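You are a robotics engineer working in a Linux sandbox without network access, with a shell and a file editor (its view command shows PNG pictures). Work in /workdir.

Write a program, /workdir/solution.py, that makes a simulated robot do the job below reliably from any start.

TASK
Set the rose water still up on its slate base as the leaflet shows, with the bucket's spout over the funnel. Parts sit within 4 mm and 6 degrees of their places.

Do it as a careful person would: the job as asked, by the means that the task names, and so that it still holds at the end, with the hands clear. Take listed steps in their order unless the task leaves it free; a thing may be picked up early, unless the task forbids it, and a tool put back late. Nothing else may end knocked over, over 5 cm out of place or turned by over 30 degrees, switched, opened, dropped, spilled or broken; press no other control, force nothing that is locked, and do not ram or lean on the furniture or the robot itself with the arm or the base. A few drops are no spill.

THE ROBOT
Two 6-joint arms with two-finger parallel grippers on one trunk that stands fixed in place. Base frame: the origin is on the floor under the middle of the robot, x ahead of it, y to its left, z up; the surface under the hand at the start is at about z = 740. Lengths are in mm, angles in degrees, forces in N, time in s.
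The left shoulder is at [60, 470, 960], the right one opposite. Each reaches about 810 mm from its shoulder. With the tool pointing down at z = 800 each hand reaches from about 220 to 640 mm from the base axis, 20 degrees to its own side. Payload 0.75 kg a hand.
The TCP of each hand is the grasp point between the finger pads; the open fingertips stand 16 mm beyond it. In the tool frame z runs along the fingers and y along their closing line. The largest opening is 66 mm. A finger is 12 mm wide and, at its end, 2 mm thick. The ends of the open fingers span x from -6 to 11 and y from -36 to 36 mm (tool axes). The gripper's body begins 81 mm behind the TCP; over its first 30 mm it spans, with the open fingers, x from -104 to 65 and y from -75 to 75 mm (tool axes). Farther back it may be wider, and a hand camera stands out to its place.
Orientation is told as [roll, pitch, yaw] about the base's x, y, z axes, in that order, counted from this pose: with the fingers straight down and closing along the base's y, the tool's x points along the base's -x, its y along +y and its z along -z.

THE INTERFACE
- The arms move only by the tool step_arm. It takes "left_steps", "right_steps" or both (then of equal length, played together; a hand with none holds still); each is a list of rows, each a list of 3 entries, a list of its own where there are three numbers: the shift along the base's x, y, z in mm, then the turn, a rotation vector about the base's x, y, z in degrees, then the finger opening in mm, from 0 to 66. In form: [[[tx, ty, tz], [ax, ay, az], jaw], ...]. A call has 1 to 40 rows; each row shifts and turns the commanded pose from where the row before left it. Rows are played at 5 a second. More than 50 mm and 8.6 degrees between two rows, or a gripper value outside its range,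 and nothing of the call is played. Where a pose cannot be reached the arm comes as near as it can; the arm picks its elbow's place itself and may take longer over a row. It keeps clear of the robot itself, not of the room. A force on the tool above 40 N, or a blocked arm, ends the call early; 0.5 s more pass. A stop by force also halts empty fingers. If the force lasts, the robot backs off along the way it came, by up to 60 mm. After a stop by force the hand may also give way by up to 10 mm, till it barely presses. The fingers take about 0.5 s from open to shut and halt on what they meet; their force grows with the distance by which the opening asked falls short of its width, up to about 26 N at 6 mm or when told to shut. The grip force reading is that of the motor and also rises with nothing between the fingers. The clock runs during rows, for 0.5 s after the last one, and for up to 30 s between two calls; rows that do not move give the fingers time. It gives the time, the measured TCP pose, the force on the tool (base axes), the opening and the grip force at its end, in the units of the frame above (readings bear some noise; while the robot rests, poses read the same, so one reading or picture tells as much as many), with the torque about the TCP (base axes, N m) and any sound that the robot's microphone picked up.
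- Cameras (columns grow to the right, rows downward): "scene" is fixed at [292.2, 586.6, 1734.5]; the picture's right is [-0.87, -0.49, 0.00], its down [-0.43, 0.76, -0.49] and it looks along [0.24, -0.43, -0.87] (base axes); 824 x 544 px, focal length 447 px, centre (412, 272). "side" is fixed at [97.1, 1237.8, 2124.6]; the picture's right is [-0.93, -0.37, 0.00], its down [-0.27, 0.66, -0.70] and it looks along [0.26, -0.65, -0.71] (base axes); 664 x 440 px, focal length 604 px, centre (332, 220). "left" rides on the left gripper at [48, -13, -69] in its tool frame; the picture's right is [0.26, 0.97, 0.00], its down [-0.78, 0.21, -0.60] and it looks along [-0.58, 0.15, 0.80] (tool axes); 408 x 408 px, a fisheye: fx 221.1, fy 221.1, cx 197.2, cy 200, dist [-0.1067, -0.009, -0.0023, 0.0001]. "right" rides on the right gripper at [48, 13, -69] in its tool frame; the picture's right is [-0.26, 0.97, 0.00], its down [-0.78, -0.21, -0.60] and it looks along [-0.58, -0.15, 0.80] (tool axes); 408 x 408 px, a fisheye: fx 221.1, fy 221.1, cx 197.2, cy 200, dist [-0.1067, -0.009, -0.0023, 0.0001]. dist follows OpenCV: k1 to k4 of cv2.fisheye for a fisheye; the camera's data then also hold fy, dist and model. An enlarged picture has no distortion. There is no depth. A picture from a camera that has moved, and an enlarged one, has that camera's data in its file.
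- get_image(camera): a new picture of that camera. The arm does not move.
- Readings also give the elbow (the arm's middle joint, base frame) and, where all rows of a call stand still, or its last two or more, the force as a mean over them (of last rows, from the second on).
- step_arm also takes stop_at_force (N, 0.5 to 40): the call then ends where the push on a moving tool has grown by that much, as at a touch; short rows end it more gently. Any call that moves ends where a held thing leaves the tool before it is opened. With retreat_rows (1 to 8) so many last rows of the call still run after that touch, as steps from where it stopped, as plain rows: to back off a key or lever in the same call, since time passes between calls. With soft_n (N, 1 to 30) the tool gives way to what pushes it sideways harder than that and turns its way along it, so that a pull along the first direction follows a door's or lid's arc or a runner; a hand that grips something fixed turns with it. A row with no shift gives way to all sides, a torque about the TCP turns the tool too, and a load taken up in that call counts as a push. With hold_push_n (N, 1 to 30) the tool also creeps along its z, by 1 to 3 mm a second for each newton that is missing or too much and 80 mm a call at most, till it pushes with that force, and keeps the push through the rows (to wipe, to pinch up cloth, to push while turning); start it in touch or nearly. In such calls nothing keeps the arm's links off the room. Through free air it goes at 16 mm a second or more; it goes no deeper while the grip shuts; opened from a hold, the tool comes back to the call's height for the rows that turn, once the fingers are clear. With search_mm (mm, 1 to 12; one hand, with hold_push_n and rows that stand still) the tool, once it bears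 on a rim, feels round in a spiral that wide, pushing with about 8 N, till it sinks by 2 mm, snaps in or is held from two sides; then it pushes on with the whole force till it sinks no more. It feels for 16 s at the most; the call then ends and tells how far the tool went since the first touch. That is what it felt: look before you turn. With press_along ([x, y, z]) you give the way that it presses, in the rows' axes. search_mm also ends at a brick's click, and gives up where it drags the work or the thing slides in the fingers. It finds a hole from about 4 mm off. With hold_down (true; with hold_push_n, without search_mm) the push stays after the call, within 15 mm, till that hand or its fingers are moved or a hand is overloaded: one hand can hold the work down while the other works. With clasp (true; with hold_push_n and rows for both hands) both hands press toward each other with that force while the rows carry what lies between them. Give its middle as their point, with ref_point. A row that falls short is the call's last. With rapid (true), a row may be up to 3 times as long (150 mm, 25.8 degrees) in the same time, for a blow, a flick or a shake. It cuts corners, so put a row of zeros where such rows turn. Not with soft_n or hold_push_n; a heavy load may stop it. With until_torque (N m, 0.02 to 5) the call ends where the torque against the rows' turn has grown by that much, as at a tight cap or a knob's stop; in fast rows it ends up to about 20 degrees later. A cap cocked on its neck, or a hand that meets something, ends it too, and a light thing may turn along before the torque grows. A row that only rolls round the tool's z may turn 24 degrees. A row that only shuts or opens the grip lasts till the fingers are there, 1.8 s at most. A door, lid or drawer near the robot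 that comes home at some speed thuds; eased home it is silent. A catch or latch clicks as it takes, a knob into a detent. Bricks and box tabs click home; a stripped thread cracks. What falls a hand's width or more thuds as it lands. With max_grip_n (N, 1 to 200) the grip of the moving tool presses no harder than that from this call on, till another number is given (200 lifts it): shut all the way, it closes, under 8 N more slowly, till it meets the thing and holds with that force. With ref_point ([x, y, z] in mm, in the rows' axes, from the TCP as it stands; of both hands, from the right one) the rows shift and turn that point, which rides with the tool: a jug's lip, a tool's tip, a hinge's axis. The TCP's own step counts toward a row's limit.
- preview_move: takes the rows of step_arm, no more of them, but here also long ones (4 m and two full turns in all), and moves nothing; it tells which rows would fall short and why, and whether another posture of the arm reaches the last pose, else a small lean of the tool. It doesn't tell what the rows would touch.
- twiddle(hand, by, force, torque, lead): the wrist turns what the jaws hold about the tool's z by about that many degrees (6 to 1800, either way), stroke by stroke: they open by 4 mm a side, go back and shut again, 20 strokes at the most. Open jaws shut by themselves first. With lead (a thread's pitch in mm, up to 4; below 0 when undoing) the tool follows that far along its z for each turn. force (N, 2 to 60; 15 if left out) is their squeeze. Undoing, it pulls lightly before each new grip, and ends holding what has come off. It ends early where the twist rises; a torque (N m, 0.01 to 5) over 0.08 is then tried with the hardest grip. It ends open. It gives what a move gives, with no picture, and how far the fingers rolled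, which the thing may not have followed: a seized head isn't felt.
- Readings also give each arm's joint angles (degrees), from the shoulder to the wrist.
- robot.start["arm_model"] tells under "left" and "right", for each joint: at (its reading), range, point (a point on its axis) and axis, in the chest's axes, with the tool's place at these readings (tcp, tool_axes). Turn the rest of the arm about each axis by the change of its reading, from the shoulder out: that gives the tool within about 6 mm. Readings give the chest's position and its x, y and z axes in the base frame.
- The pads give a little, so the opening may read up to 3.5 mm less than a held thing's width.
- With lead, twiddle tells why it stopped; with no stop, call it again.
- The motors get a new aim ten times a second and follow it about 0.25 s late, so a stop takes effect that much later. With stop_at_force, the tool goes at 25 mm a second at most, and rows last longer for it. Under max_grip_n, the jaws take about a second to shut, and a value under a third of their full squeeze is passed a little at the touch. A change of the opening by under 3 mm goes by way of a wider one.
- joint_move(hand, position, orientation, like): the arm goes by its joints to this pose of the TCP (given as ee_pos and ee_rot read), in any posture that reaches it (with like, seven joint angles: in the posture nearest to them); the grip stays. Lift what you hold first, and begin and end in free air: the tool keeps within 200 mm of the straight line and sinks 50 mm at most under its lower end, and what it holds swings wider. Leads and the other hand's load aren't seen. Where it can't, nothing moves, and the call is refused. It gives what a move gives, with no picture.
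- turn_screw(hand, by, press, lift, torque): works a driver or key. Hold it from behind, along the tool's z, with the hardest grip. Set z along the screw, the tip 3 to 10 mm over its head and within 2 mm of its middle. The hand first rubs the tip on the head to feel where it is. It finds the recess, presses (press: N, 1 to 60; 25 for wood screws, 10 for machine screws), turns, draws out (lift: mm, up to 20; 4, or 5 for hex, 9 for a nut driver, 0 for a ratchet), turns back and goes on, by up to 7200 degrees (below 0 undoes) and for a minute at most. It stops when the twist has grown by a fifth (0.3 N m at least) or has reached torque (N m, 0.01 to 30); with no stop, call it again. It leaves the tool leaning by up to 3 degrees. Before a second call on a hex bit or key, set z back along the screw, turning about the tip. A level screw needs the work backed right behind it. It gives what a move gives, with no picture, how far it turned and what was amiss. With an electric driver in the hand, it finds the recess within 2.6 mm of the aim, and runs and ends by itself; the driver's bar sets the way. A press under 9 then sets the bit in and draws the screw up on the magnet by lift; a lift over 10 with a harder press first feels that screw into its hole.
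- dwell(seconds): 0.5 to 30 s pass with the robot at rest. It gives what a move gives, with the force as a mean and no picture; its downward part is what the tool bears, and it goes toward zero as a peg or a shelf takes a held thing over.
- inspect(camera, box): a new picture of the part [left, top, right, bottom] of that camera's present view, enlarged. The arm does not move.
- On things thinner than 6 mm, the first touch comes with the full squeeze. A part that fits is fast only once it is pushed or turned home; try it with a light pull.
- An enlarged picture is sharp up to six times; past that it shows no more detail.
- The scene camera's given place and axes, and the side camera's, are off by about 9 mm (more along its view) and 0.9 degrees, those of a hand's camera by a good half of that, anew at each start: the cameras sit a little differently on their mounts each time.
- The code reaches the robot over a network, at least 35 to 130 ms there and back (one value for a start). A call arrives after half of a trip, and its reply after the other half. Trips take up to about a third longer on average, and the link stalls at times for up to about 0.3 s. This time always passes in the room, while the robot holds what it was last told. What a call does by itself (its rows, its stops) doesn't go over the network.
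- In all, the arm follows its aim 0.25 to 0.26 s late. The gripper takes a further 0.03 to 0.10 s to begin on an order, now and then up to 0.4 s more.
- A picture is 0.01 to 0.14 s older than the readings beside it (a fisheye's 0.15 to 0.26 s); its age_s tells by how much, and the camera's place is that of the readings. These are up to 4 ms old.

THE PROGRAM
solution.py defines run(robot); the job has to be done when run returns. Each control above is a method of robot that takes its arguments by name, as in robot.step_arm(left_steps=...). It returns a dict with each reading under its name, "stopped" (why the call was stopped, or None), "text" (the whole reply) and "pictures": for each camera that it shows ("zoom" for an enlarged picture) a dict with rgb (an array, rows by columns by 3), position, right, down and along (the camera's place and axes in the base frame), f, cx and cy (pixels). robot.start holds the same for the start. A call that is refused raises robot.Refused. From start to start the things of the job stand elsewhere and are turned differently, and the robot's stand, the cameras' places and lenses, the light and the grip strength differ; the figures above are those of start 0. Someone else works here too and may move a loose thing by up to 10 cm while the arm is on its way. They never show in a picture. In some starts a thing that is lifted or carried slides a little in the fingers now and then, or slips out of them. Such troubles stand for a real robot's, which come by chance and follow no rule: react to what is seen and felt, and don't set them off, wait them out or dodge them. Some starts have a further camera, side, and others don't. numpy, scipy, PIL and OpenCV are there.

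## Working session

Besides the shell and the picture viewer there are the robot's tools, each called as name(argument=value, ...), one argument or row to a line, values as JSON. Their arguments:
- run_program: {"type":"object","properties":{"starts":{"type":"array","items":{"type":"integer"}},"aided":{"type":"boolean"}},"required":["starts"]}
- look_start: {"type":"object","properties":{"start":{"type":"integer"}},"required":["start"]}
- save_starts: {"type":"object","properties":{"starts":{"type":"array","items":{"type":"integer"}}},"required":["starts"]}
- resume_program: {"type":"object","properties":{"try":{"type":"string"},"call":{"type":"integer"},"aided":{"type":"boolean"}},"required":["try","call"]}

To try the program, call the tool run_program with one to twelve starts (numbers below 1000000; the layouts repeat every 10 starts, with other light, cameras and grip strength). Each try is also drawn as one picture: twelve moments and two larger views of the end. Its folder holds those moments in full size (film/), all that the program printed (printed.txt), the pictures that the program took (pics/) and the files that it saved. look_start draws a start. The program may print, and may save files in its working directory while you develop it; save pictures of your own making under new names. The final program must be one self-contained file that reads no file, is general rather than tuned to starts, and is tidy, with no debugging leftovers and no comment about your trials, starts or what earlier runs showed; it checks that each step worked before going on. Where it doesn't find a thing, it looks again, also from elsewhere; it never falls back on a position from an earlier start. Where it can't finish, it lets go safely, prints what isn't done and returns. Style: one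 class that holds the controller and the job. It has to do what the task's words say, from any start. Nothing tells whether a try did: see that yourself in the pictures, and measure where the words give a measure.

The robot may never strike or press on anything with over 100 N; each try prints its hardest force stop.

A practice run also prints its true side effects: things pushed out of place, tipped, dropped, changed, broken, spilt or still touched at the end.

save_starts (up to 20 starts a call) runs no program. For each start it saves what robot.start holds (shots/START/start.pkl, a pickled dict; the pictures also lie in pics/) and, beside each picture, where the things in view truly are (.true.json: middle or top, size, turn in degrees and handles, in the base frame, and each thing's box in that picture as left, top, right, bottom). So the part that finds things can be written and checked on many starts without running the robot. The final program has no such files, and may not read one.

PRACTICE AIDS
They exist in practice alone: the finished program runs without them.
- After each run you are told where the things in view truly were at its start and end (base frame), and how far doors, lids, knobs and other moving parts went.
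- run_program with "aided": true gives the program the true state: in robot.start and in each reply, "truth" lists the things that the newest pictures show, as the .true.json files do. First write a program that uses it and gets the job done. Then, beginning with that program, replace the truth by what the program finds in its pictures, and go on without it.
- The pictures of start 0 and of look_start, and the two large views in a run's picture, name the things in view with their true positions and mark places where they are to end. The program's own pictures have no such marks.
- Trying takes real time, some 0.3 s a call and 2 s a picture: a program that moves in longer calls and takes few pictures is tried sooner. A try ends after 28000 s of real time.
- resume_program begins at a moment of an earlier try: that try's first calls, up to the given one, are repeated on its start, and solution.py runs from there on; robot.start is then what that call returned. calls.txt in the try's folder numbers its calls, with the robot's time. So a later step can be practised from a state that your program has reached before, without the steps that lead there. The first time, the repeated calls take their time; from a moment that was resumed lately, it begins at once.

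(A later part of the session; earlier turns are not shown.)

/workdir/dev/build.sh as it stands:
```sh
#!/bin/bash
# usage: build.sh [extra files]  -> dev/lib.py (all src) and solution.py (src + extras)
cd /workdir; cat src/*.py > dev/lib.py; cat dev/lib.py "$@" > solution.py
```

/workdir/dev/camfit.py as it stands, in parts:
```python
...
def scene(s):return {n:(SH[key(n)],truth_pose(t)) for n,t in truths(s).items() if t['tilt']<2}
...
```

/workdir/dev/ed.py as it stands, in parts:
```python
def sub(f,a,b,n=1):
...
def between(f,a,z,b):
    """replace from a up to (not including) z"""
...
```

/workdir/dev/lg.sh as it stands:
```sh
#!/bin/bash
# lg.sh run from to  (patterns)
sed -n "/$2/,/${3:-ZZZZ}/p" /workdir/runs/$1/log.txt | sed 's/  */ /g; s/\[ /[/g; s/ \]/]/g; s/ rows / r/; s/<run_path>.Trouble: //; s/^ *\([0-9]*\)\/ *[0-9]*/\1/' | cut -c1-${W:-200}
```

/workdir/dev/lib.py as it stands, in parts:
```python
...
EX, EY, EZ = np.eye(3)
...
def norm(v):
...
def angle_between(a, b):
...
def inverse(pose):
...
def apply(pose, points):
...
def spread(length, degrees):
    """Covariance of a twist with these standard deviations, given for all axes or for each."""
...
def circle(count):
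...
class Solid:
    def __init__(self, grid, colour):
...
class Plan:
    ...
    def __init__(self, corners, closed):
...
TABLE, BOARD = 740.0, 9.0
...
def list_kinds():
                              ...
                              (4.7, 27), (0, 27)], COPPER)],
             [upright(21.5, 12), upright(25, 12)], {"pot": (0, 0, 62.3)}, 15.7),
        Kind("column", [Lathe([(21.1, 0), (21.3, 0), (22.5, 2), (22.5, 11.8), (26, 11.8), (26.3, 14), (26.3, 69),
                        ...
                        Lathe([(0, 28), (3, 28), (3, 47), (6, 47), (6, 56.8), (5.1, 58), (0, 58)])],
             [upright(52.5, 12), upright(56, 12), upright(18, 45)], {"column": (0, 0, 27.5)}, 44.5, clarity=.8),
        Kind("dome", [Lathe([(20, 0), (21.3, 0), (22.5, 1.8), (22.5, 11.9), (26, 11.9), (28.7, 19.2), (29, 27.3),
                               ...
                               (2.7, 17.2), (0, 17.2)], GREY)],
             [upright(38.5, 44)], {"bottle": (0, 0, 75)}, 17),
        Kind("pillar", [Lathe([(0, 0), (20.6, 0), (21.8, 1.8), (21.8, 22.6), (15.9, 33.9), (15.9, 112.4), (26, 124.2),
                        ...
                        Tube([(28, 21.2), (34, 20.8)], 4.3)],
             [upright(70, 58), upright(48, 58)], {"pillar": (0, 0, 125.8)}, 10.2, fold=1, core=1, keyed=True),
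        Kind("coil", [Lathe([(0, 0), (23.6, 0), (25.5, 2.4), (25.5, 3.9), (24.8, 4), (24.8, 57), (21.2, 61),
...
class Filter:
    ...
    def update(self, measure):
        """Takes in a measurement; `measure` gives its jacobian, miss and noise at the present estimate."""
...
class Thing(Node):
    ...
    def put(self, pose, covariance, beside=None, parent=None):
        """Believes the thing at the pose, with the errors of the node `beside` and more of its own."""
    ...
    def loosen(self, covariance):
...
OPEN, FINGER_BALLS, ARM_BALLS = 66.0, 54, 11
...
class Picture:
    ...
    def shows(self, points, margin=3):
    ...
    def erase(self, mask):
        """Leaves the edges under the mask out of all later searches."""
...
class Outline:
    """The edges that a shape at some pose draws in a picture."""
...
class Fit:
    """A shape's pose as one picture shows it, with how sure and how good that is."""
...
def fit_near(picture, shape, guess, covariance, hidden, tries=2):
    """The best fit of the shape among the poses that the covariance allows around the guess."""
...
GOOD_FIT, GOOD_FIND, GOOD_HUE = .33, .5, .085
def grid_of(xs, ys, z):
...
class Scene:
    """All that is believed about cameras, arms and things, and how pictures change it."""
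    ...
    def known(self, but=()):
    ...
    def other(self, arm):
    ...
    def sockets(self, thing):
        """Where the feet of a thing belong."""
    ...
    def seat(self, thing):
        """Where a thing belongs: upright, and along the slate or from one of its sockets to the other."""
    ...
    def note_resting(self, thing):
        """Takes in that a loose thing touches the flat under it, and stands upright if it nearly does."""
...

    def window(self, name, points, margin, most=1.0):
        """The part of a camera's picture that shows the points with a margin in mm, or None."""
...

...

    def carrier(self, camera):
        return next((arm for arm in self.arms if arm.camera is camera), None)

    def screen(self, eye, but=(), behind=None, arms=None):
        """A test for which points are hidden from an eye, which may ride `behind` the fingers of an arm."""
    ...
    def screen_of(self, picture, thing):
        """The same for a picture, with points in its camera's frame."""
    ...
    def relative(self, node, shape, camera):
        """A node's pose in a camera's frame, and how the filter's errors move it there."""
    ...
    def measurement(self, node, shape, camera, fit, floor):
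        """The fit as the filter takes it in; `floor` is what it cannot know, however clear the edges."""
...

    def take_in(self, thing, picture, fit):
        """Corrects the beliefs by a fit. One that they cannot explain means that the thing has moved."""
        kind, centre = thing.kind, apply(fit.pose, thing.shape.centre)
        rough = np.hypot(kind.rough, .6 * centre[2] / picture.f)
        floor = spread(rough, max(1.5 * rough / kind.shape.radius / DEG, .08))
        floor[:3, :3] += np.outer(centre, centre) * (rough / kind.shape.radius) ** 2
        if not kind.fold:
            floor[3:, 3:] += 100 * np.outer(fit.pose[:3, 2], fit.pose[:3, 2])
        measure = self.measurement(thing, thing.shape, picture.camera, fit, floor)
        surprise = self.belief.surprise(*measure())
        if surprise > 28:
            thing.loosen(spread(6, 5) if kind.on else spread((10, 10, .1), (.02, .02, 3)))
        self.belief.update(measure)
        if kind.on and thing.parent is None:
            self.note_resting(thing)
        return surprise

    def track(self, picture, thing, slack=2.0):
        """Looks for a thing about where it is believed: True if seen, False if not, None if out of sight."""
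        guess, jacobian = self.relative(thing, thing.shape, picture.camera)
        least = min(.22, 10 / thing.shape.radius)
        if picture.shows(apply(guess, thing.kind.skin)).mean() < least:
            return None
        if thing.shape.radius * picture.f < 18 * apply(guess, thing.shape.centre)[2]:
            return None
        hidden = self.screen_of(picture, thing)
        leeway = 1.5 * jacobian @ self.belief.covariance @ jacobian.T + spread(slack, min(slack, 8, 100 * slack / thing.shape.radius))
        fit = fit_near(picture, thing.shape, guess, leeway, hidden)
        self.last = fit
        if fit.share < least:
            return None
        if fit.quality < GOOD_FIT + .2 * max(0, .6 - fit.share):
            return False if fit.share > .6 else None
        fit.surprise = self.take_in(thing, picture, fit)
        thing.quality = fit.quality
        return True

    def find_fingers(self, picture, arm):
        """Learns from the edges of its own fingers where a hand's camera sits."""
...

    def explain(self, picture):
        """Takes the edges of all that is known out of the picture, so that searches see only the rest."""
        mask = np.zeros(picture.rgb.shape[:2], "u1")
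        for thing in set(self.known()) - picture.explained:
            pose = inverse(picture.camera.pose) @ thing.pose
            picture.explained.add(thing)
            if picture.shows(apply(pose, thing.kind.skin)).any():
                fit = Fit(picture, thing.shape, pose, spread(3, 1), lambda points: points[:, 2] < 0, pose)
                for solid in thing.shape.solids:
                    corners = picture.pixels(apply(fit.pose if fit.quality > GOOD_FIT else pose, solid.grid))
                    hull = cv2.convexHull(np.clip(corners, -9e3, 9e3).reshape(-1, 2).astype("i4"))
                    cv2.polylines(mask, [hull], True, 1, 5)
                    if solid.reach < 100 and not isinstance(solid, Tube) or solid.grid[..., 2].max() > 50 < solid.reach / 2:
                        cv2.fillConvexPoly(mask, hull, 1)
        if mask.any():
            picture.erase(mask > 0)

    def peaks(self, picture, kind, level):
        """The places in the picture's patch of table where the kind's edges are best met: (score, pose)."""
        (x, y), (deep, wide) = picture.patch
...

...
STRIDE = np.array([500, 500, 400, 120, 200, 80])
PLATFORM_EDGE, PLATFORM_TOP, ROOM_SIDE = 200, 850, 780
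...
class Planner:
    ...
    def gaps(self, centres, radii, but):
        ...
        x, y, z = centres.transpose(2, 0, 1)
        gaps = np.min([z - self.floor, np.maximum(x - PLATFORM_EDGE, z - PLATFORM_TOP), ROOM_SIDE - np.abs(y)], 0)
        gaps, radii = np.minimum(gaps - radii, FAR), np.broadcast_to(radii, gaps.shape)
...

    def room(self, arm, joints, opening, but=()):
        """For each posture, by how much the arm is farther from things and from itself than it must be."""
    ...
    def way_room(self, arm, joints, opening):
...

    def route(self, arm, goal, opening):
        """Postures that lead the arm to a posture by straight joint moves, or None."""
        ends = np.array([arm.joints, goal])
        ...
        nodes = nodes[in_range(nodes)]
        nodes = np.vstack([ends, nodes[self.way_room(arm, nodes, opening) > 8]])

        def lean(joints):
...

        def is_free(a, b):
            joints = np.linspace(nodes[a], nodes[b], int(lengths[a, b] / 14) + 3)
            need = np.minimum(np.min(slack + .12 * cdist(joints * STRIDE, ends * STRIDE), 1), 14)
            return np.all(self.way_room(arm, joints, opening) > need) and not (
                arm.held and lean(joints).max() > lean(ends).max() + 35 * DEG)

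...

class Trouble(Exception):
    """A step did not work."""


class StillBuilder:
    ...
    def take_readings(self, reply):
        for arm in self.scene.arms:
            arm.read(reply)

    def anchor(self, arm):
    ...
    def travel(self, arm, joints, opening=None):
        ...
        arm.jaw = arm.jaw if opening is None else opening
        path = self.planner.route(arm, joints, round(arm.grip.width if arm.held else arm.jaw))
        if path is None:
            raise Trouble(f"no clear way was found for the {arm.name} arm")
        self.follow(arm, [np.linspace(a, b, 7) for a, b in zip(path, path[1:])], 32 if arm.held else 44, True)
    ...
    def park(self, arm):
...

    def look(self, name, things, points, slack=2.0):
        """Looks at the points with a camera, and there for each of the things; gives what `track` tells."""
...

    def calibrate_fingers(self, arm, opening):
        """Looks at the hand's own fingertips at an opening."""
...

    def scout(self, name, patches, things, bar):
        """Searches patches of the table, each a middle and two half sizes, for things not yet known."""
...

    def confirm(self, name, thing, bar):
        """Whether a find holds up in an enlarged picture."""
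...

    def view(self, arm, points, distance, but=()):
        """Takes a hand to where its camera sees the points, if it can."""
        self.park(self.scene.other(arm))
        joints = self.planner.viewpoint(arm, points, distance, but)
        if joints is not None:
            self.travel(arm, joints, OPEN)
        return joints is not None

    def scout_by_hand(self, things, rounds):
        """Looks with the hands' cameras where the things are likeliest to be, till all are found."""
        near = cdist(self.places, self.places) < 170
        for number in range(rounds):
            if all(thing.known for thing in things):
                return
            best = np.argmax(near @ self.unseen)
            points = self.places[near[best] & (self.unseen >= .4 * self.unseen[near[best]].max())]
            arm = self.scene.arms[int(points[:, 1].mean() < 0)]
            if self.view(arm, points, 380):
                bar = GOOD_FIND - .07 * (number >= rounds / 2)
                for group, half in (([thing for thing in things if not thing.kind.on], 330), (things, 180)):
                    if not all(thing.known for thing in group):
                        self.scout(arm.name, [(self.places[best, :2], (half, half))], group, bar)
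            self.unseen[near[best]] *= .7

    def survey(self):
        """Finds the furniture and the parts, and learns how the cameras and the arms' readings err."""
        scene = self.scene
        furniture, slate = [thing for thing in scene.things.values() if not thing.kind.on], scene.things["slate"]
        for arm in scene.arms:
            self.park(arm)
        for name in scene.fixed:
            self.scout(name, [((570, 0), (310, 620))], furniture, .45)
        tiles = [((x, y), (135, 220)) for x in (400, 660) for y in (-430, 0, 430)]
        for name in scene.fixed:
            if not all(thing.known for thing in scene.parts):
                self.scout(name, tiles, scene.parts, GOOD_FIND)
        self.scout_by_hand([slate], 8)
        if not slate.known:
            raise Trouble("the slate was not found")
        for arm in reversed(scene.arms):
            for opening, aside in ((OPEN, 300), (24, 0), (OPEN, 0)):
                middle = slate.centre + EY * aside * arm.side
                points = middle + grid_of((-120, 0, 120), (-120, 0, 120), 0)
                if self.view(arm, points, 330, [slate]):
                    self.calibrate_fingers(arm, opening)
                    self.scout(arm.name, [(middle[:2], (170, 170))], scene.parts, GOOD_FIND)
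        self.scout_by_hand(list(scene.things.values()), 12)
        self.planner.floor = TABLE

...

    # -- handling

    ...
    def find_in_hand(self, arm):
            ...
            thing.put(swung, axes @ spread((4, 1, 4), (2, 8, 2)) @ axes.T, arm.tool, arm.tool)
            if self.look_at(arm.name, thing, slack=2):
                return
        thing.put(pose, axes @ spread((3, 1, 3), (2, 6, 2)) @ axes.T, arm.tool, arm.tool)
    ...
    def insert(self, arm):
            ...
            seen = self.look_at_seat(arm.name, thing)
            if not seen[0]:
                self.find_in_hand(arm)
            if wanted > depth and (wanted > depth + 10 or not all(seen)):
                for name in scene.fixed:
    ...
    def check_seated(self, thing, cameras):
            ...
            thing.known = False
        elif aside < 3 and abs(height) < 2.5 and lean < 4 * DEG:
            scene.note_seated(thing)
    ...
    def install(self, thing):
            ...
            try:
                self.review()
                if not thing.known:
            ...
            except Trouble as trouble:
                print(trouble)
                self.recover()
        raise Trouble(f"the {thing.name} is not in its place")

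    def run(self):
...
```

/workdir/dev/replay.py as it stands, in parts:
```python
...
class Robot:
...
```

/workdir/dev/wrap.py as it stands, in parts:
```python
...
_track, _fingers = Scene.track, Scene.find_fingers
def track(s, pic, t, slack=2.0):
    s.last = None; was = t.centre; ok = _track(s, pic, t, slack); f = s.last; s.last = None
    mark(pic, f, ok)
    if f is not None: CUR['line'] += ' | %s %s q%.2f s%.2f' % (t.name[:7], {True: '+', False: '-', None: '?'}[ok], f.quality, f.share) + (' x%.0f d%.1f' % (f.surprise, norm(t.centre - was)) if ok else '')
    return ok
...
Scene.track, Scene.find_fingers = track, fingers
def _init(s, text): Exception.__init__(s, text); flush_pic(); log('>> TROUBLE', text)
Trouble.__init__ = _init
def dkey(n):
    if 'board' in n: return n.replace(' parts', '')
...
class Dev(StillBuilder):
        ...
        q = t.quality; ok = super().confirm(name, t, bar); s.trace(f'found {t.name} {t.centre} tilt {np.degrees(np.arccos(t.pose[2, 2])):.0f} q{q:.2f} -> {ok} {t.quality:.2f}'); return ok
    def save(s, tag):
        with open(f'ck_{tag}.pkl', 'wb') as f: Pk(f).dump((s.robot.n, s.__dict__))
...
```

```bash
cd /workdir; export OMP_NUM_THREADS=1 OPENBLAS_NUM_THREADS=1; python - <<'EOF'
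import sys; sys.path.insert(0,'/workdir/dev')
from replay import *
r=Robot('012_start42'); L=r.start['pictures']['right']
th=np.linspace(0,1.45,500); rd=th*np.polyval(np.r_[L['dist'][::-1],1],th**2)*L['f']
rows=[]
for n,(_,name,k,rep) in r.rec.items():
    if name=='inspect' and k['camera']=='right':
        p=rep['pictures']['zoom']; l,t,rr,b=k['box']
        c=np.array([[x,y] for x in (l,(l+rr)/2,rr) for y in (t,(t+b)/2,b)])-[L['cx'],L['cy']]; R=np.hypot(*c.T); a=np.interp(R,rd,th); q=c/R[:,None]*np.tan(a)[:,None]
        rows.append((np.degrees(a.max()),k['box'],p['f'],p['cx'],p['cy'],408/np.ptp(q,axis=0).max(),204-p['f']*(q.min(0)+q.max(0))/2))
rows.sort(key=lambda x:x[0])
for x in rows[::len(rows)//22]: print('%.0f'%x[0],x[1],x[2:5],'pred f %.0f'%x[5],x[6].round())
EOF
W=140 dev/lg.sh 012_start42 'PICK basket left' 'PICK basket right' | grep -v '_\(scene\|side\)' | cut -c1-110 | sed -n '12,24p'; W=140 dev/lg.sh 012_start42 'PICK funnel right' 'PICK funnel left' | cut -c1-110| sed -n '10,17p'
```

```text
33 [129, 104, 275, 250] (530.8, 188.7, 273.7) pred f 531 [189. 274.]
35 [147, 83, 253, 190] (695.0, 192.7, 439.5) pred f 694 [193. 440.]
37 [155, 69, 232, 146] (853.9, 221.9, 621.8) pred f 854 [222. 622.]
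45 [125, 56, 269, 200] (458.8, 204.5, 407.8) pred f 459 [205. 408.]
47 [118, 52, 268, 202] (425.5, 217.3, 403.8) pred f 425 [218. 404.]
51 [120, 40, 265, 186] (395.6, 218.9, 433.0) pred f 395 [219. 433.]
56 [117, 27, 269, 179] (332.8, 217.3, 439.5) pred f 333 [218. 440.]
57 [108, 27, 274, 193] (303.6, 223.6, 417.4) pred f 304 [224. 418.]
59 [105, 23, 270, 188] (284.1, 234.5, 423.2) pred f 284 [235. 423.]
62 [100, 20, 280, 200] (251.6, 227.9, 407.8) pred f 252 [228. 408.]
65 [97, 14, 283, 201] (139.7, 299.4, 299.4) pred f 217 [220. 335.]
68 [54, 37, 320, 303] (125.8, 269.6, 269.6) pred f 149 [239. 278.]
72 [83, 9, 291, 217] (95.1, 203.8, 203.8) pred f 149 [233. 326.]
77 [50, 47, 361, 358] (95.1, 203.8, 203.8) pred f 76 [132. 168.]
82 [90, 0, 310, 220] (95.1, 203.8, 203.8) pred f 66 [132. 490.]
82 [90, 0, 310, 220] (95.1, 203.8, 203.8) pred f 66 [132. 490.]
83 [65, 0, 364, 299] (95.1, 203.8, 203.8) pred f 42 [169. 494.]
83 [15, 0, 333, 319] (95.1, 203.8, 203.8) pred f 40 [248. 462.]
83 [23, 0, 394, 372] (95.1, 203.8, 203.8) pred f 34 [188. 224.]
83 [89, 0, 311, 221] (95.1, 203.8, 203.8) pred f 56 [108. 539.]
83 [81, 1, 294, 214] (95.1, 203.8, 203.8) pred f 57 [341. 539.]
83 [76, 0, 299, 223] (95.1, 203.8, 203.8) pred f 57 [333. 533.]
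83 [54, 0, 312, 258] (95.1, 203.8, 203.8) pred f 46 [237. 527.]
1609 >> in hand: shift [-0.7 0.1 -1.9] turn [-0.2 0.4 0.1] width 10.4
1622 #418 l r40 pos [550.4 -36.7 1031.7] F [-5.9 7. -1.6] w 10.4 
1625 #419 l r7 pos [525.5 -108.2 1024.2] F [-4.6 6.3 -1.1] w 10.4 
1629 0420_left | basket + q0.84 s0.93 x0 d0.1 | column + q0.60 s0.67 x0 d0.1
1629 >> wanted 69.5 aside 1.6 height 71.9 lean 0.9 seen [True, True]
1633 #422 l r9 pos [526.3 -108.1 1001.5] F [1.1 -0.8 1.1] w 10.4 
1635 0423_left | basket + q0.83 s0.94 x1 d0.0 | column + q0.66 s0.51 x2 d0.1
1635 >> wanted 49.5 aside 1.3 height 49.2 lean 0.2 seen [True, True]
1640 #424 l r7 pos [526.6 -108. 988.1] F [-0.6 -0.4 1.2] w 10.4 
1642 0425_left | basket + q0.79 s0.65 x1 d0.1 | column + q0.70 s0.60 x11 d0.1
1642 >> wanted 38.5 aside 2.0 height 35.5 lean 0.7 seen [True, True]
1648 #426 l r9 pos [526. -108.4 962.9] F [0.9 0.6 0.8] w 10.4 
1650 0427_left | basket + q0.68 s0.36 x3 d0.1 | column + q0.72 s0.81 x1 d0.0
2198 0576_right | funnel + q0.61 s0.94 x0 d0.3
2198 >> in hand: shift [0.8 -0.1 0.5] turn [0.2 0.8 0.4] width 42.2
2202 >> TROUBLE no clear way was found for the right arm
2219 #577 r r26 pos [380.5 -89. 800.] F [1.7 0.6 1.6] w 42.2 
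2225 #579 r r8 pos [377.4 -88.8 780.2] F [1.3 0.6 1.3] w 42.2 
2227 0578_right | funnel + q0.77 s0.93 x1 d0.2
2231 #581 r r6 pos [378.4 -87.4 774.7] F [-3. -1.7 2.3] w 42.1 
2234 #582 r r6 pos [379.6 -87.3 774.9] F [-2.3 -1.8 3.4] w 60.3 
```

```bash
cd /workdir; cat > /tmp/t1.py <<'EOF'
import sys; sys.path.insert(0,'/workdir/dev')
from replay import *
run,ck,name=sys.argv[1:4]
m,b,r=load(run,ck if ck!='-' else None)
DEG=m.DEG
class Stop(BaseException): pass
def init(s,text):
    f=sys._getframe(1); L=f.f_locals; print(text)
    if 'leg' in L: print(L['leg']/DEG)
    if 'path' in L:
        arm=L['arm']; print(arm.name,arm.joints/DEG,L['joints']/DEG, 'other',b.scene.other(arm).joints/DEG)
        js=np.linspace(arm.joints,L['joints'],12); print(b.planner.way_room(arm,js,round(arm.grip.width if arm.held else arm.jaw)), b.planner.room(arm,js,66))
        raise Stop
    if 'leg' in L: raise Stop
m.Trouble.__init__=init
try: b.install(b.scene.things[name]) if ck!='-' else b.run()
except (Diverged,Stop) as e: print(e)
EOF
export OMP_NUM_THREADS=1 OPENBLAS_NUM_THREADS=1; python /tmp/t1.py 012_start42 basket basket; python /tmp/t1.py 012_start42 funnel funnel; for s in 43 44 45; do python /tmp/t1.py 012_start$s - -; done;  W=140 dev/lg.sh 012_start42 'PICK basket left' 'PICK basket right' | grep -v '_\(scene\|side\)' | cut -c1-110 | sed -n '25,34p'
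```

```text
a place is beyond the left arm's reach
[[-52.5  53.1  43.9  11.8  25.4 -10.3]
 [-52.5  56.3  34.1   9.2  35.2  -7.5]
 [-52.4  65.9  11.7   7.4  51.3  -5.1]
 [-52.4  64.5  11.7   7.   56.   -4.6]
 [-52.3  63.3  11.7   6.7  60.6  -4.2]
 [-52.3  62.1  11.7   6.5  65.2  -3.8]
 [-52.2  61.1  11.7   6.3  69.6  -3.5]]

no clear way was found for the right arm
right [34.6 37.1 95.2  0.9 92.2  5.7] [ 48.1  62.5  24.8   5.9  48.9 165.3] other [-78.1 -29.6 123.   -0.6  72.1   0.5]
[ 26.4  13.5   5.7   2.6  -8.9 -28.7 -30.1 -31.3 -38.6 -34.8 -26.2   4.7] [  9.2   9.8  17.5   8.2  -8.9 -28.7 -30.1 -31.3 -38.6 -34.8 -26.2   4.7]

no clear way was found for the left arm
left [-53.7  25.1  66.7  -0.1  89.9 -53.5] [-78. -28. 122.   0.  72.   0.] other [18.2  5.1 80.  -0.  96.2 18.1]
[ 8.2 11.1 13.6 15.8 17.5 18.8 19.7 20.1 20.1 19.7 18.9 17.6] [ 8.2 11.1 13.6 15.8 17.5 18.8 19.7 20.1 20.1 19.7 18.9 17.6]

no clear way was found for the right arm
right [52.2 18.1 69.8  0.3 93.2 52. ] [ 78. -28. 122.   0.  72.   0.] other [-77.8 -29.  122.   -0.1  71.9   0.3]
[12.3 14.3 16.1 17.6 18.7 19.5 20.  20.2 20.  19.5 18.7 17.6] [12.3 14.3 16.1 17.6 18.7 19.5 20.  20.2 20.  19.5 18.7 17.6]

no clear way was found for the left arm
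left [-53.7  25.   66.5   0.   89.9 -53.6] [-78. -28. 122.   0.  72.   0.] other [ 29.6   3.1 102.   -0.1  76.1  29.4]
[ 8.3 11.2 13.7 15.8 17.5 18.8 19.7 20.1 20.1 19.7 18.9 17.6] [ 8.3 11.2 13.7 15.8 17.5 18.8 19.7 20.1 20.1 19.7 18.9 17.6]

1650 >> wanted 13.5 aside 1.6 height 10.4 lean 0.5 seen [True, True]
1657 #428 l r7 pos [525.8 -108.6 950.9] F [1.5 -0.9 2.] w 10.4 
1661 0429_left | basket ? q0.02 s0.48 | column + q0.72 s0.58 x6 d0.1
1663 0430_left | basket ? q0.66 s0.16
1663 0431_left | basket + q0.48 s0.32 x19 d6.0
1663 >> wanted -1.0 aside 4.7 height -1.7 lean 20.2 seen [None, True]
1663 >> TROUBLE a place is beyond the left arm's reach
1676 #432 l r18 pos [527.2 -107.1 1008.9] F [-0.1 0.5 -3.] w 10.4 
1688 #433 l r32 pos [397.9 -94.2 825.1] F [-0.1 -1.1 0.8] w 10.4 
1690 0434_left | basket + q0.69 s0.94 x149 d5.6
```

```bash
cd /workdir/dev; python - <<'EOF'
from ed import *
# data
sub('b','{"bottle": (0, 0, 75)}, 17)','{"bottle": (0, 0, 72)}, 20)')
sub('b','{"column": (0, 0, 27.5)}, 44.5','{"column": (0, 0, 26.2)}, 45.8')
sub('b','{"pot": (0, 0, 62.3)}, 15.7)','{"pot": (0, 0, 62)}, 16)')
sub('b','{"pillar": (0, 0, 125.8)}, 10.2','{"pillar": (0, 0, 125.3)}, 10.7')
# window
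between('e','    def window(self','    def carrier','''    def window(self, name, points, margin):
        """The part of a camera's picture that shows the points with a margin in mm, or None."""
        lens, points = self.lenses[name], apply(inverse(self.cameras[name].pose), points)
        size, middle = np.array(lens["rgb"].shape[1::-1]), np.array([lens["cx"], lens["cy"]])
        scale, widest = 1 / np.maximum(points[:, 2], 1), np.inf
        if lens.get("model") == "fisheye":
            angles = np.r_[angle_between(points, EZ).clip(0, 70 * DEG), 60 * DEG]
            radii = angles * np.polyval(np.r_[lens["dist"][::-1], 1], angles ** 2)
            scale, widest = radii[:-1] / (norm(points[:, :2]) + 1e-9), radii[-1] * lens["f"]
        pixels = lens["f"] * points[:, :2] * scale[:, None]
        keep = np.all((pixels > -middle) & (pixels < size - middle), 1) & (norm(pixels) < .95 * widest) & (points[:, 2] > 20)
        if not keep.any():
            return None
        pixels, pad = pixels[keep], margin * lens["f"] / norm(points[keep])[:, None]
        low, high = (pixels - pad).min(0), (pixels + pad).max(0)
        half = np.clip(high - low, size / 6, size) / 2
        corners = np.clip((low + high) / 2, half - middle, size - middle - half) + np.outer([-1, 1], half)
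        farthest = np.abs(corners).max(0)
        farthest *= min(1, widest / norm(farthest))
        corners = np.clip(corners, -farthest, farthest) + middle
        return corners.round().astype(int).ravel().tolist() if np.all(corners[1] - corners[0] > 20) else None

    def in_sight(self, name, thing):
        """The points of a thing that nothing else hides from a camera."""
        camera, points = self.cameras[name], apply(thing.pose, thing.kind.skin)
        return points[~self.screen(camera.pose[:3, 3], [thing], self.carrier(camera))(points)]

''')
between('e','    def take_in(self','    def find_fingers','''    def take_in(self, thing, picture, fit):
        """Corrects the beliefs by a fit. One that they cannot explain is dropped, or if clear, the thing has moved."""
        kind, centre = thing.kind, apply(fit.pose, thing.shape.centre)
        rough = np.hypot(kind.rough, .6 * centre[2] / picture.f) * (1 + 10 * max(0, .58 - fit.quality))
        floor = spread(rough, max(1.5 * rough / kind.shape.radius / DEG, .08))
        floor[:3, :3] += np.outer(centre, centre) * (rough / kind.shape.radius) ** 2
        if not kind.fold:
            floor[3:, 3:] += 100 * np.outer(fit.pose[:3, 2], fit.pose[:3, 2])
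        surprise = fit.surprise = self.belief.surprise(*self.measurement(thing, thing.shape, picture.camera, fit, floor)())
        if surprise > 25:
            if min(fit.quality + .1, fit.share) < (.7 if thing.seated or not kind.on else .55):
                return False
            thing.loosen(spread(6, 5) if kind.on else spread((10, 10, .1), (.02, .02, 3)))
        elif surprise > 9:
            floor *= (surprise / 9) ** 2
        self.belief.update(self.measurement(thing, thing.shape, picture.camera, fit, floor))
        if kind.on and thing.parent is None:
            self.note_resting(thing)
        thing.quality = fit.quality
        return True

    def track(self, picture, thing, slack=2.0, bar=GOOD_FIT):
        """Looks for a thing about where it is believed: True if seen, False if not, None if that cannot be told."""
        guess, jacobian = self.relative(thing, thing.shape, picture.camera)
        radius = thing.shape.radius
        least, small = min(.14, 10 / radius), radius * picture.f < 18 * apply(guess, thing.shape.centre)[2]
        if small or picture.shows(apply(guess, thing.kind.skin)).mean() < least:
            return None
        leeway = 1.5 * jacobian @ self.belief.covariance @ jacobian.T + spread(slack, min(slack, 100 * slack / radius))
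        fit = fit_near(picture, thing.shape, guess, leeway, self.screen_of(picture, thing))
        self.last = fit
        if fit.share > least and fit.quality > bar + .25 * max(0, .6 - fit.share) and self.take_in(thing, picture, fit):
            return True
        return False if fit.share > .6 else None

''')
sub('e',"            self.take_in(thing, picture, fit)\n            thing.quality = fit.quality\n            yield thing","            thing.known = self.take_in(thing, picture, fit)\n            if thing.known:\n                yield thing")
between('e','    def explain(self','    def peaks','''    def explain(self, picture):
        """Takes the edges of all that is known out of the picture, so that searches see only the rest."""
        mask = np.zeros(picture.rgb.shape[:2], "u1")
        for thing in [thing for thing in self.known() if thing not in picture.explained]:
            pose = inverse(picture.camera.pose) @ thing.pose
            picture.explained.add(thing)
            if picture.shows(apply(pose, thing.kind.skin)).any():
                fit = Fit(picture, thing.shape, pose, spread(3, 1), lambda points: points[:, 2] < 0, pose)
                pose = fit.pose if fit.quality > GOOD_FIT else pose
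                for pixel in np.clip(Outline(picture, thing.shape, pose, None, 900).pixels, -99, 9999).astype(int):
                    cv2.circle(mask, pixel.tolist(), 2, 1, -1)
                for solid in thing.shape.solids:
                    if solid.grid[..., 2].max() > (0 if thing.kind.on else 50) and not isinstance(solid, Tube):
                        corners = np.clip(picture.pixels(apply(pose, solid.grid)), -9999, 9999)
                        cv2.fillConvexPoly(mask, cv2.convexHull(corners.reshape(-1, 2).astype("i4")), 1)
        if mask.any():
            picture.erase(mask > 0)

''')
# planner
sub('f',"gaps = np.min([z - self.floor, np.maximum(x - PLATFORM_EDGE, z - PLATFORM_TOP), ROOM_SIDE - np.abs(y)], 0)","""floor = np.where(x > PLATFORM_EDGE, self.floor, TABLE)
        gaps = np.min([z - floor, np.maximum(x - PLATFORM_EDGE, z - PLATFORM_TOP), ROOM_SIDE - np.abs(y)], 0)""")
sub('f','''    def route(self, arm, goal, opening):
        """Postures that lead the arm to a posture by straight joint moves, or None."""''','''    def route(self, arm, goal, opening, berth, tipping):
        """Postures that lead the arm to a posture by straight joint moves, or None.

        The way keeps a berth where its ends allow, and tips what is held by no more than `tipping` beyond them.
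        """''')
sub('f',"self.way_room(arm, nodes, opening) > 8]","self.way_room(arm, nodes, opening) > berth]")
sub('f',"need = np.minimum(np.min(slack + .12 * cdist(joints * STRIDE, ends * STRIDE), 1), 14)","need = np.minimum(np.min(slack + .008 * berth * cdist(joints * STRIDE, ends * STRIDE), 1), berth)")
sub('f',"lean(ends).max() + 35 * DEG)","lean(ends).max() + tipping)")
sub('g','''        path = self.planner.route(arm, joints, round(arm.grip.width if arm.held else arm.jaw))
        if path is None:
            raise''','''        for berth, tipping in ((14, 35), (10, 70), (4, 180), (1, 180)):
            path = self.planner.route(arm, joints, round(arm.grip.width if arm.held else arm.jaw), berth, tipping * DEG)
            if path is not None:
                break
        else:
            raise''')
# looking
between('g','    def look(self','    def calibrate_fingers','''    def look(self, name, things, points, slack=2.0, bar=GOOD_FIT):
        """Looks at the points with a camera, and there for each of the things; gives what `track` tells."""
        scene, box = self.scene, None
        if len(points):
            doubt = scene.doubt(things[0], scene.cameras[name], points.mean(0))
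            box = scene.window(name, points, 6 + 2 * slack + 2 * doubt)
        if box is None:
            return [None] * len(things)
        picture = self.photograph(name, box)
        return [scene.track(picture, thing, slack if thing is things[0] or thing.kind.on and not thing.seated else .4, bar)
                for thing in things]

    def look_at(self, name, thing, others=(), slack=2.0, bar=GOOD_FIT):
        """Whether a camera sees the thing about where it is believed; it also takes in the others."""
        return self.look(name, [thing, *others], self.scene.in_sight(name, thing), slack, bar)[0]

    def look_at_seat(self, name, thing, slack=1.0):
        """Looks at a thing and at its sockets together; tells which of them were seen."""
        scene, supports = self.scene, self.scene.supports(thing)
        spots = [scene.in_sight(name, one) for one in [thing, *supports]]
        if name in scene.fixed and len(spots[0]) < .15 * len(thing.kind.skin):
            return [None] * len(spots)
        spots[1:] = [points[norm(points - socket) < 75] for points, socket in zip(spots[1:], scene.sockets(thing))]
        others = [one for one in scene.known([thing, *supports]) if one.seated or one.name == "slate"]
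        return self.look(name, [thing, *supports, *others], np.vstack(spots), slack)[:len(spots)]

''')
between('g','    def scout(self','    def view(self','''    def scout(self, name, patches, things, bar, levels=(0, 0, 1, 2)):
        """Searches patches of the table, each a middle and two half sizes, for things not yet known."""
        scene, pictures = self.scene, []
        for patch in patches:
            (x, y), (deep, wide) = patch
            marks = [grid_of(np.linspace(x - deep, x + deep, 7), np.linspace(y - wide, y + wide, 7), z)
                     for z in (TABLE, TABLE + 90)]
            box = scene.window(name, np.vstack(marks), 40)
            pictures += [self.photograph(name, box, patch)] if box else []
        for picture in pictures:
            for thing in scene.known():
                if np.all(np.abs(thing.centre[:2] - picture.patch[0]) < np.add(picture.patch[1], thing.shape.radius)):
                    scene.track(picture, thing)
        for level in levels:
            for thing in scene.discover(pictures, things, level, bar - .06):
                thing.known = not thing.kind.on or bool(self.look_at(name, thing, slack=3, bar=bar - .05))
        for picture in pictures if any(thing.kind.on for thing in things) else ():
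            places = apply(inverse(picture.camera.pose), self.places)
            within = np.all(np.abs(self.places[:, :2] - picture.patch[0]) <= picture.patch[1], 1)
            self.unseen[within & picture.shows(places) & ~scene.screen_of(picture, None)(places)] *= .3

    def scout_from_afar(self, things, patches, levels=(0, 0, 1, 2)):
        """Searches with the fixed cameras, the arms out of their way."""
        for name in self.scene.fixed:
            if not all(thing.known for thing in things):
                for arm in self.scene.arms:
                    self.park(arm)
                self.scout(name, patches, things, GOOD_FIND, levels)

''')
between('g','    def scout_by_hand(self','    # -- handling','''    def scout_by_hand(self, things, rounds):
        """Looks with the hands' cameras where the things are likeliest to be, till all are found."""
        near = cdist(self.places, self.places) < 135
        for number in range(rounds):
            if all(thing.known for thing in things):
                return
            best = np.argmax(near @ self.unseen)
            points = self.places[near[best] & (self.unseen >= .4 * self.unseen[near[best]].max())]
            arm = self.scene.arms[int(points[:, 1].mean() < 0)]
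            with suppress(Trouble):
                self.view(arm, points, 360)
                bar = GOOD_FIND - .06 * (number >= rounds / 2)
                for group, half in (([thing for thing in things if not thing.kind.on], 330), (things, 125)):
                    if not all(thing.known for thing in group):
                        self.scout(arm.name, [(self.places[best, :2], (half, half))], group, bar)
            self.unseen[near[best]] *= .7

    def survey(self):
        """Finds the furniture and the parts, and learns how the cameras and the arms' readings err."""
        scene, slate = self.scene, self.scene.things["slate"]
        self.scout_from_afar([thing for thing in scene.things.values() if not thing.kind.on], WHOLE_TABLE, (0, 0))
        self.scout_from_afar(scene.parts, TILES, (0, 0, 1))
        self.scout_from_afar(scene.parts, TILES, (1, 2))
        self.scout_by_hand([slate], 10)
        if not slate.known:
            raise Trouble("the slate was not found")
        for arm in reversed(scene.arms):
            for opening, aside in ((OPEN, 300), (24, 0), (OPEN, 0)):
                points = slate.centre + EY * aside * arm.side + grid_of((-130, 0, 130), (-130, 0, 130), 0)
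                with suppress(Trouble):
                    self.view(arm, points, 330, [slate])
                    self.calibrate_fingers(arm, opening)
                    self.look(arm.name, scene.known(), points, 3)
        self.scout_by_hand(list(scene.things.values()), 16)
        self.planner.floor = TABLE

    def search(self, thing, rounds):
        """Finds a thing again: in its seat, near where it was last believed, or anywhere."""
        scene, last = self.scene, thing.centre
        self.unseen = .02 + np.exp(-.5 * (norm((self.places - last)[:, :2]) / 110) ** 2)
        for arm in scene.arms:
            self.park(arm)
        if thing.kind.on and all(one.seated or not one.kind.on for one in scene.supports(thing)):
            pose = thing.pose
            thing.put(scene.seat(thing), spread(1.5, 2), scene.supports(thing)[0])
            if any(self.look_at(name, thing, bar=GOOD_FIND) for name in scene.fixed):
                return
            thing.put(pose, spread(50, 30))
            thing.known = False
        self.scout_from_afar([thing], [(last[:2], (150, 190))] if thing.kind.on else WHOLE_TABLE)
        self.scout_by_hand([thing], min(rounds, 2))
        self.scout_from_afar([thing], TILES)
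        self.scout_by_hand([thing], rounds)

    def review(self, wanted):
        """Looks whether the loose things still stand where they are believed, and finds those that do not."""
        scene, lost = self.scene, [wanted]
        for side in (1, -1):
            loose = [thing for thing in scene.known() if not thing.seated and thing.kind.rough < .5
                     and side * thing.centre[1] > 0]
            points = [apply(thing.pose, thing.kind.skin) for thing in loose]
            for thing, seen in zip(loose, self.look("scene", loose, np.vstack(points)) if loose else ()):
                if seen is False and not any(self.look_at(name, thing, slack=4) for name in scene.fixed):
                    thing.known = False
                    lost.insert(0, thing)
        for thing in lost:
            if not thing.known:
                self.search(thing, 14)

''')
sub('g','''        """Takes a hand to where its camera sees the points, if it can."""''','''        """Takes a hand to where its camera sees the points."""''')
sub('g','''        if joints is not None:
            self.travel(arm, joints, OPEN)
        return joints is not None
''','''        if joints is None:
            raise Trouble(f"the {arm.name} hand has no view of a place")
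        self.travel(arm, joints, OPEN)
''')
sub('g','''class Trouble(Exception):''','''WHOLE_TABLE = [((570, 0), (310, 620))]
TILES = [((x, y), (135, 225)) for x in (395, 660) for y in (-445, 0, 445)]


class Trouble(Exception):''')
sub('g',"self.review()","self.review(thing)")
sub('g',"            if self.look_at(arm.name, thing, slack=2):\n","            if self.look_at(arm.name, thing, bar=GOOD_FIND - .05):\n")
sub('g',"            if not seen[0]:\n                self.find_in_hand(arm)\n","            if not seen[0] and wanted > depth:\n                self.find_in_hand(arm)\n")
sub('g',"aside < 3 and abs(height) < 2.5 and lean < 4 * DEG","aside < 3 and -5 < height < 3.5 and lean < 4 * DEG")
sub('g',"        for arm in self.scene.arms:\n            self.park(arm)\n" if 0 else '''            print(trouble)
        for arm in self.scene.arms:
            self.park(arm)''','''            print(trouble)
        for arm in self.scene.arms:
            with suppress(Trouble):
                self.park(arm)''')
between('w','    def confirm(s','    def save','')
sub('w',"def dkey(n):","""_disc = Scene.discover
def discover(s, pics, things, level, bar):
    for t in _disc(s, pics, things, level, bar):
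        text = f'found {t.name} L{level} {t.centre} tilt {np.degrees(np.arccos(t.pose[2, 2])):.0f} q{t.quality:.2f}'
        yield t
        flush_pic(); log('>>', text, '->', t.known, '%.2f' % t.quality)
Scene.discover = discover
def dkey(n):""")
sub('w',"def track(s, pic, t, slack=2.0):\n    s.last = None; was = t.centre; ok = _track(s, pic, t, slack)","def track(s, pic, t, *a):\n    s.last = None; was = t.centre; ok = _track(s, pic, t, *a)")
sub('w',"(' x%.0f d%.1f' % (f.surprise, norm(t.centre - was)) if ok else '')","(' x%.0f d%.1f' % (f.surprise, norm(t.centre - was)) if hasattr(f, 'surprise') else '')")
sub('w',"def _init(s, text): Exception.__init__(s, text); flush_pic(); log('>> TROUBLE', text)","def _init(s, text): Exception.__init__(s, text); flush_pic(); log('>> TROUBLE', text)")
EOF
cd ..; dev/build.sh dev/wrap.py; export OMP_NUM_THREADS=1 OPENBLAS_NUM_THREADS=1; cat > /tmp/t2.py <<'EOF'
import sys; sys.path.insert(0,'/workdir/dev')
from replay import *
m,b,r=load(sys.argv[1],last=int(sys.argv[2]))
try: b.run()
except Diverged as e: print(e)
m.flush_pic()
EOF
python /tmp/t2.py 012_start42 60; tail -5 /tmp/rp_start42/log.txt | cut -c1-150; python /tmp/t2.py 012_start43 60; python -m pyflakes dev/lib.py 2>&1 | head
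```

```text
(6, 'inspect')
   1/  2 #4 r rows 20 pos [ 114.7 -216.1 1042.1] F [1.1 2.9 2.1] w 66.1  
   4/  5 >> found cooler board L0 [ 438.4 -328.4  752.5] tilt 0 q0.63 -> True 0.63
   4/  5 >> found boiler board L0 [438.9 293.8 748.5] tilt 0 q0.68 -> True 0.68
   4/  5 >> found slate L0 [535.5 -19.  757. ] tilt 0 q0.74 -> True 0.74
   4/  5 >> found leaflet L0 [758.1 270.5 870.7] tilt 0 q0.58 -> True 0.58
(2, 'step_arm')
python3.13: No module named pyflakes
```

```bash
cd /workdir; wc -l src/* dev/wrap.py; cat dev/conf.json; cat dev/build.sh; ls runs | tail -20
```

```text
   294 src/a_geometry.py
   134 src/b_things.py
   253 src/c_estimate.py
   199 src/d_vision.py
   340 src/e_scene.py
   252 src/f_plan.py
   451 src/g_job.py
   104 dev/wrap.py
  2027 total
{}
#!/bin/bash
# usage: build.sh [extra files]  -> dev/lib.py (all src) and solution.py (src + extras)
cd /workdir; cat src/*.py > dev/lib.py; cat dev/lib.py "$@" > solution.py
007_start16
007_start17
007_start18
007_start19
007_start22
007_start27
008_start22
008_start27
009_start21
009_start22
010_start30
010_start39
011_start30
011_start39
012_start40
012_start42
012_start43
012_start44
012_start45
012_start47
```

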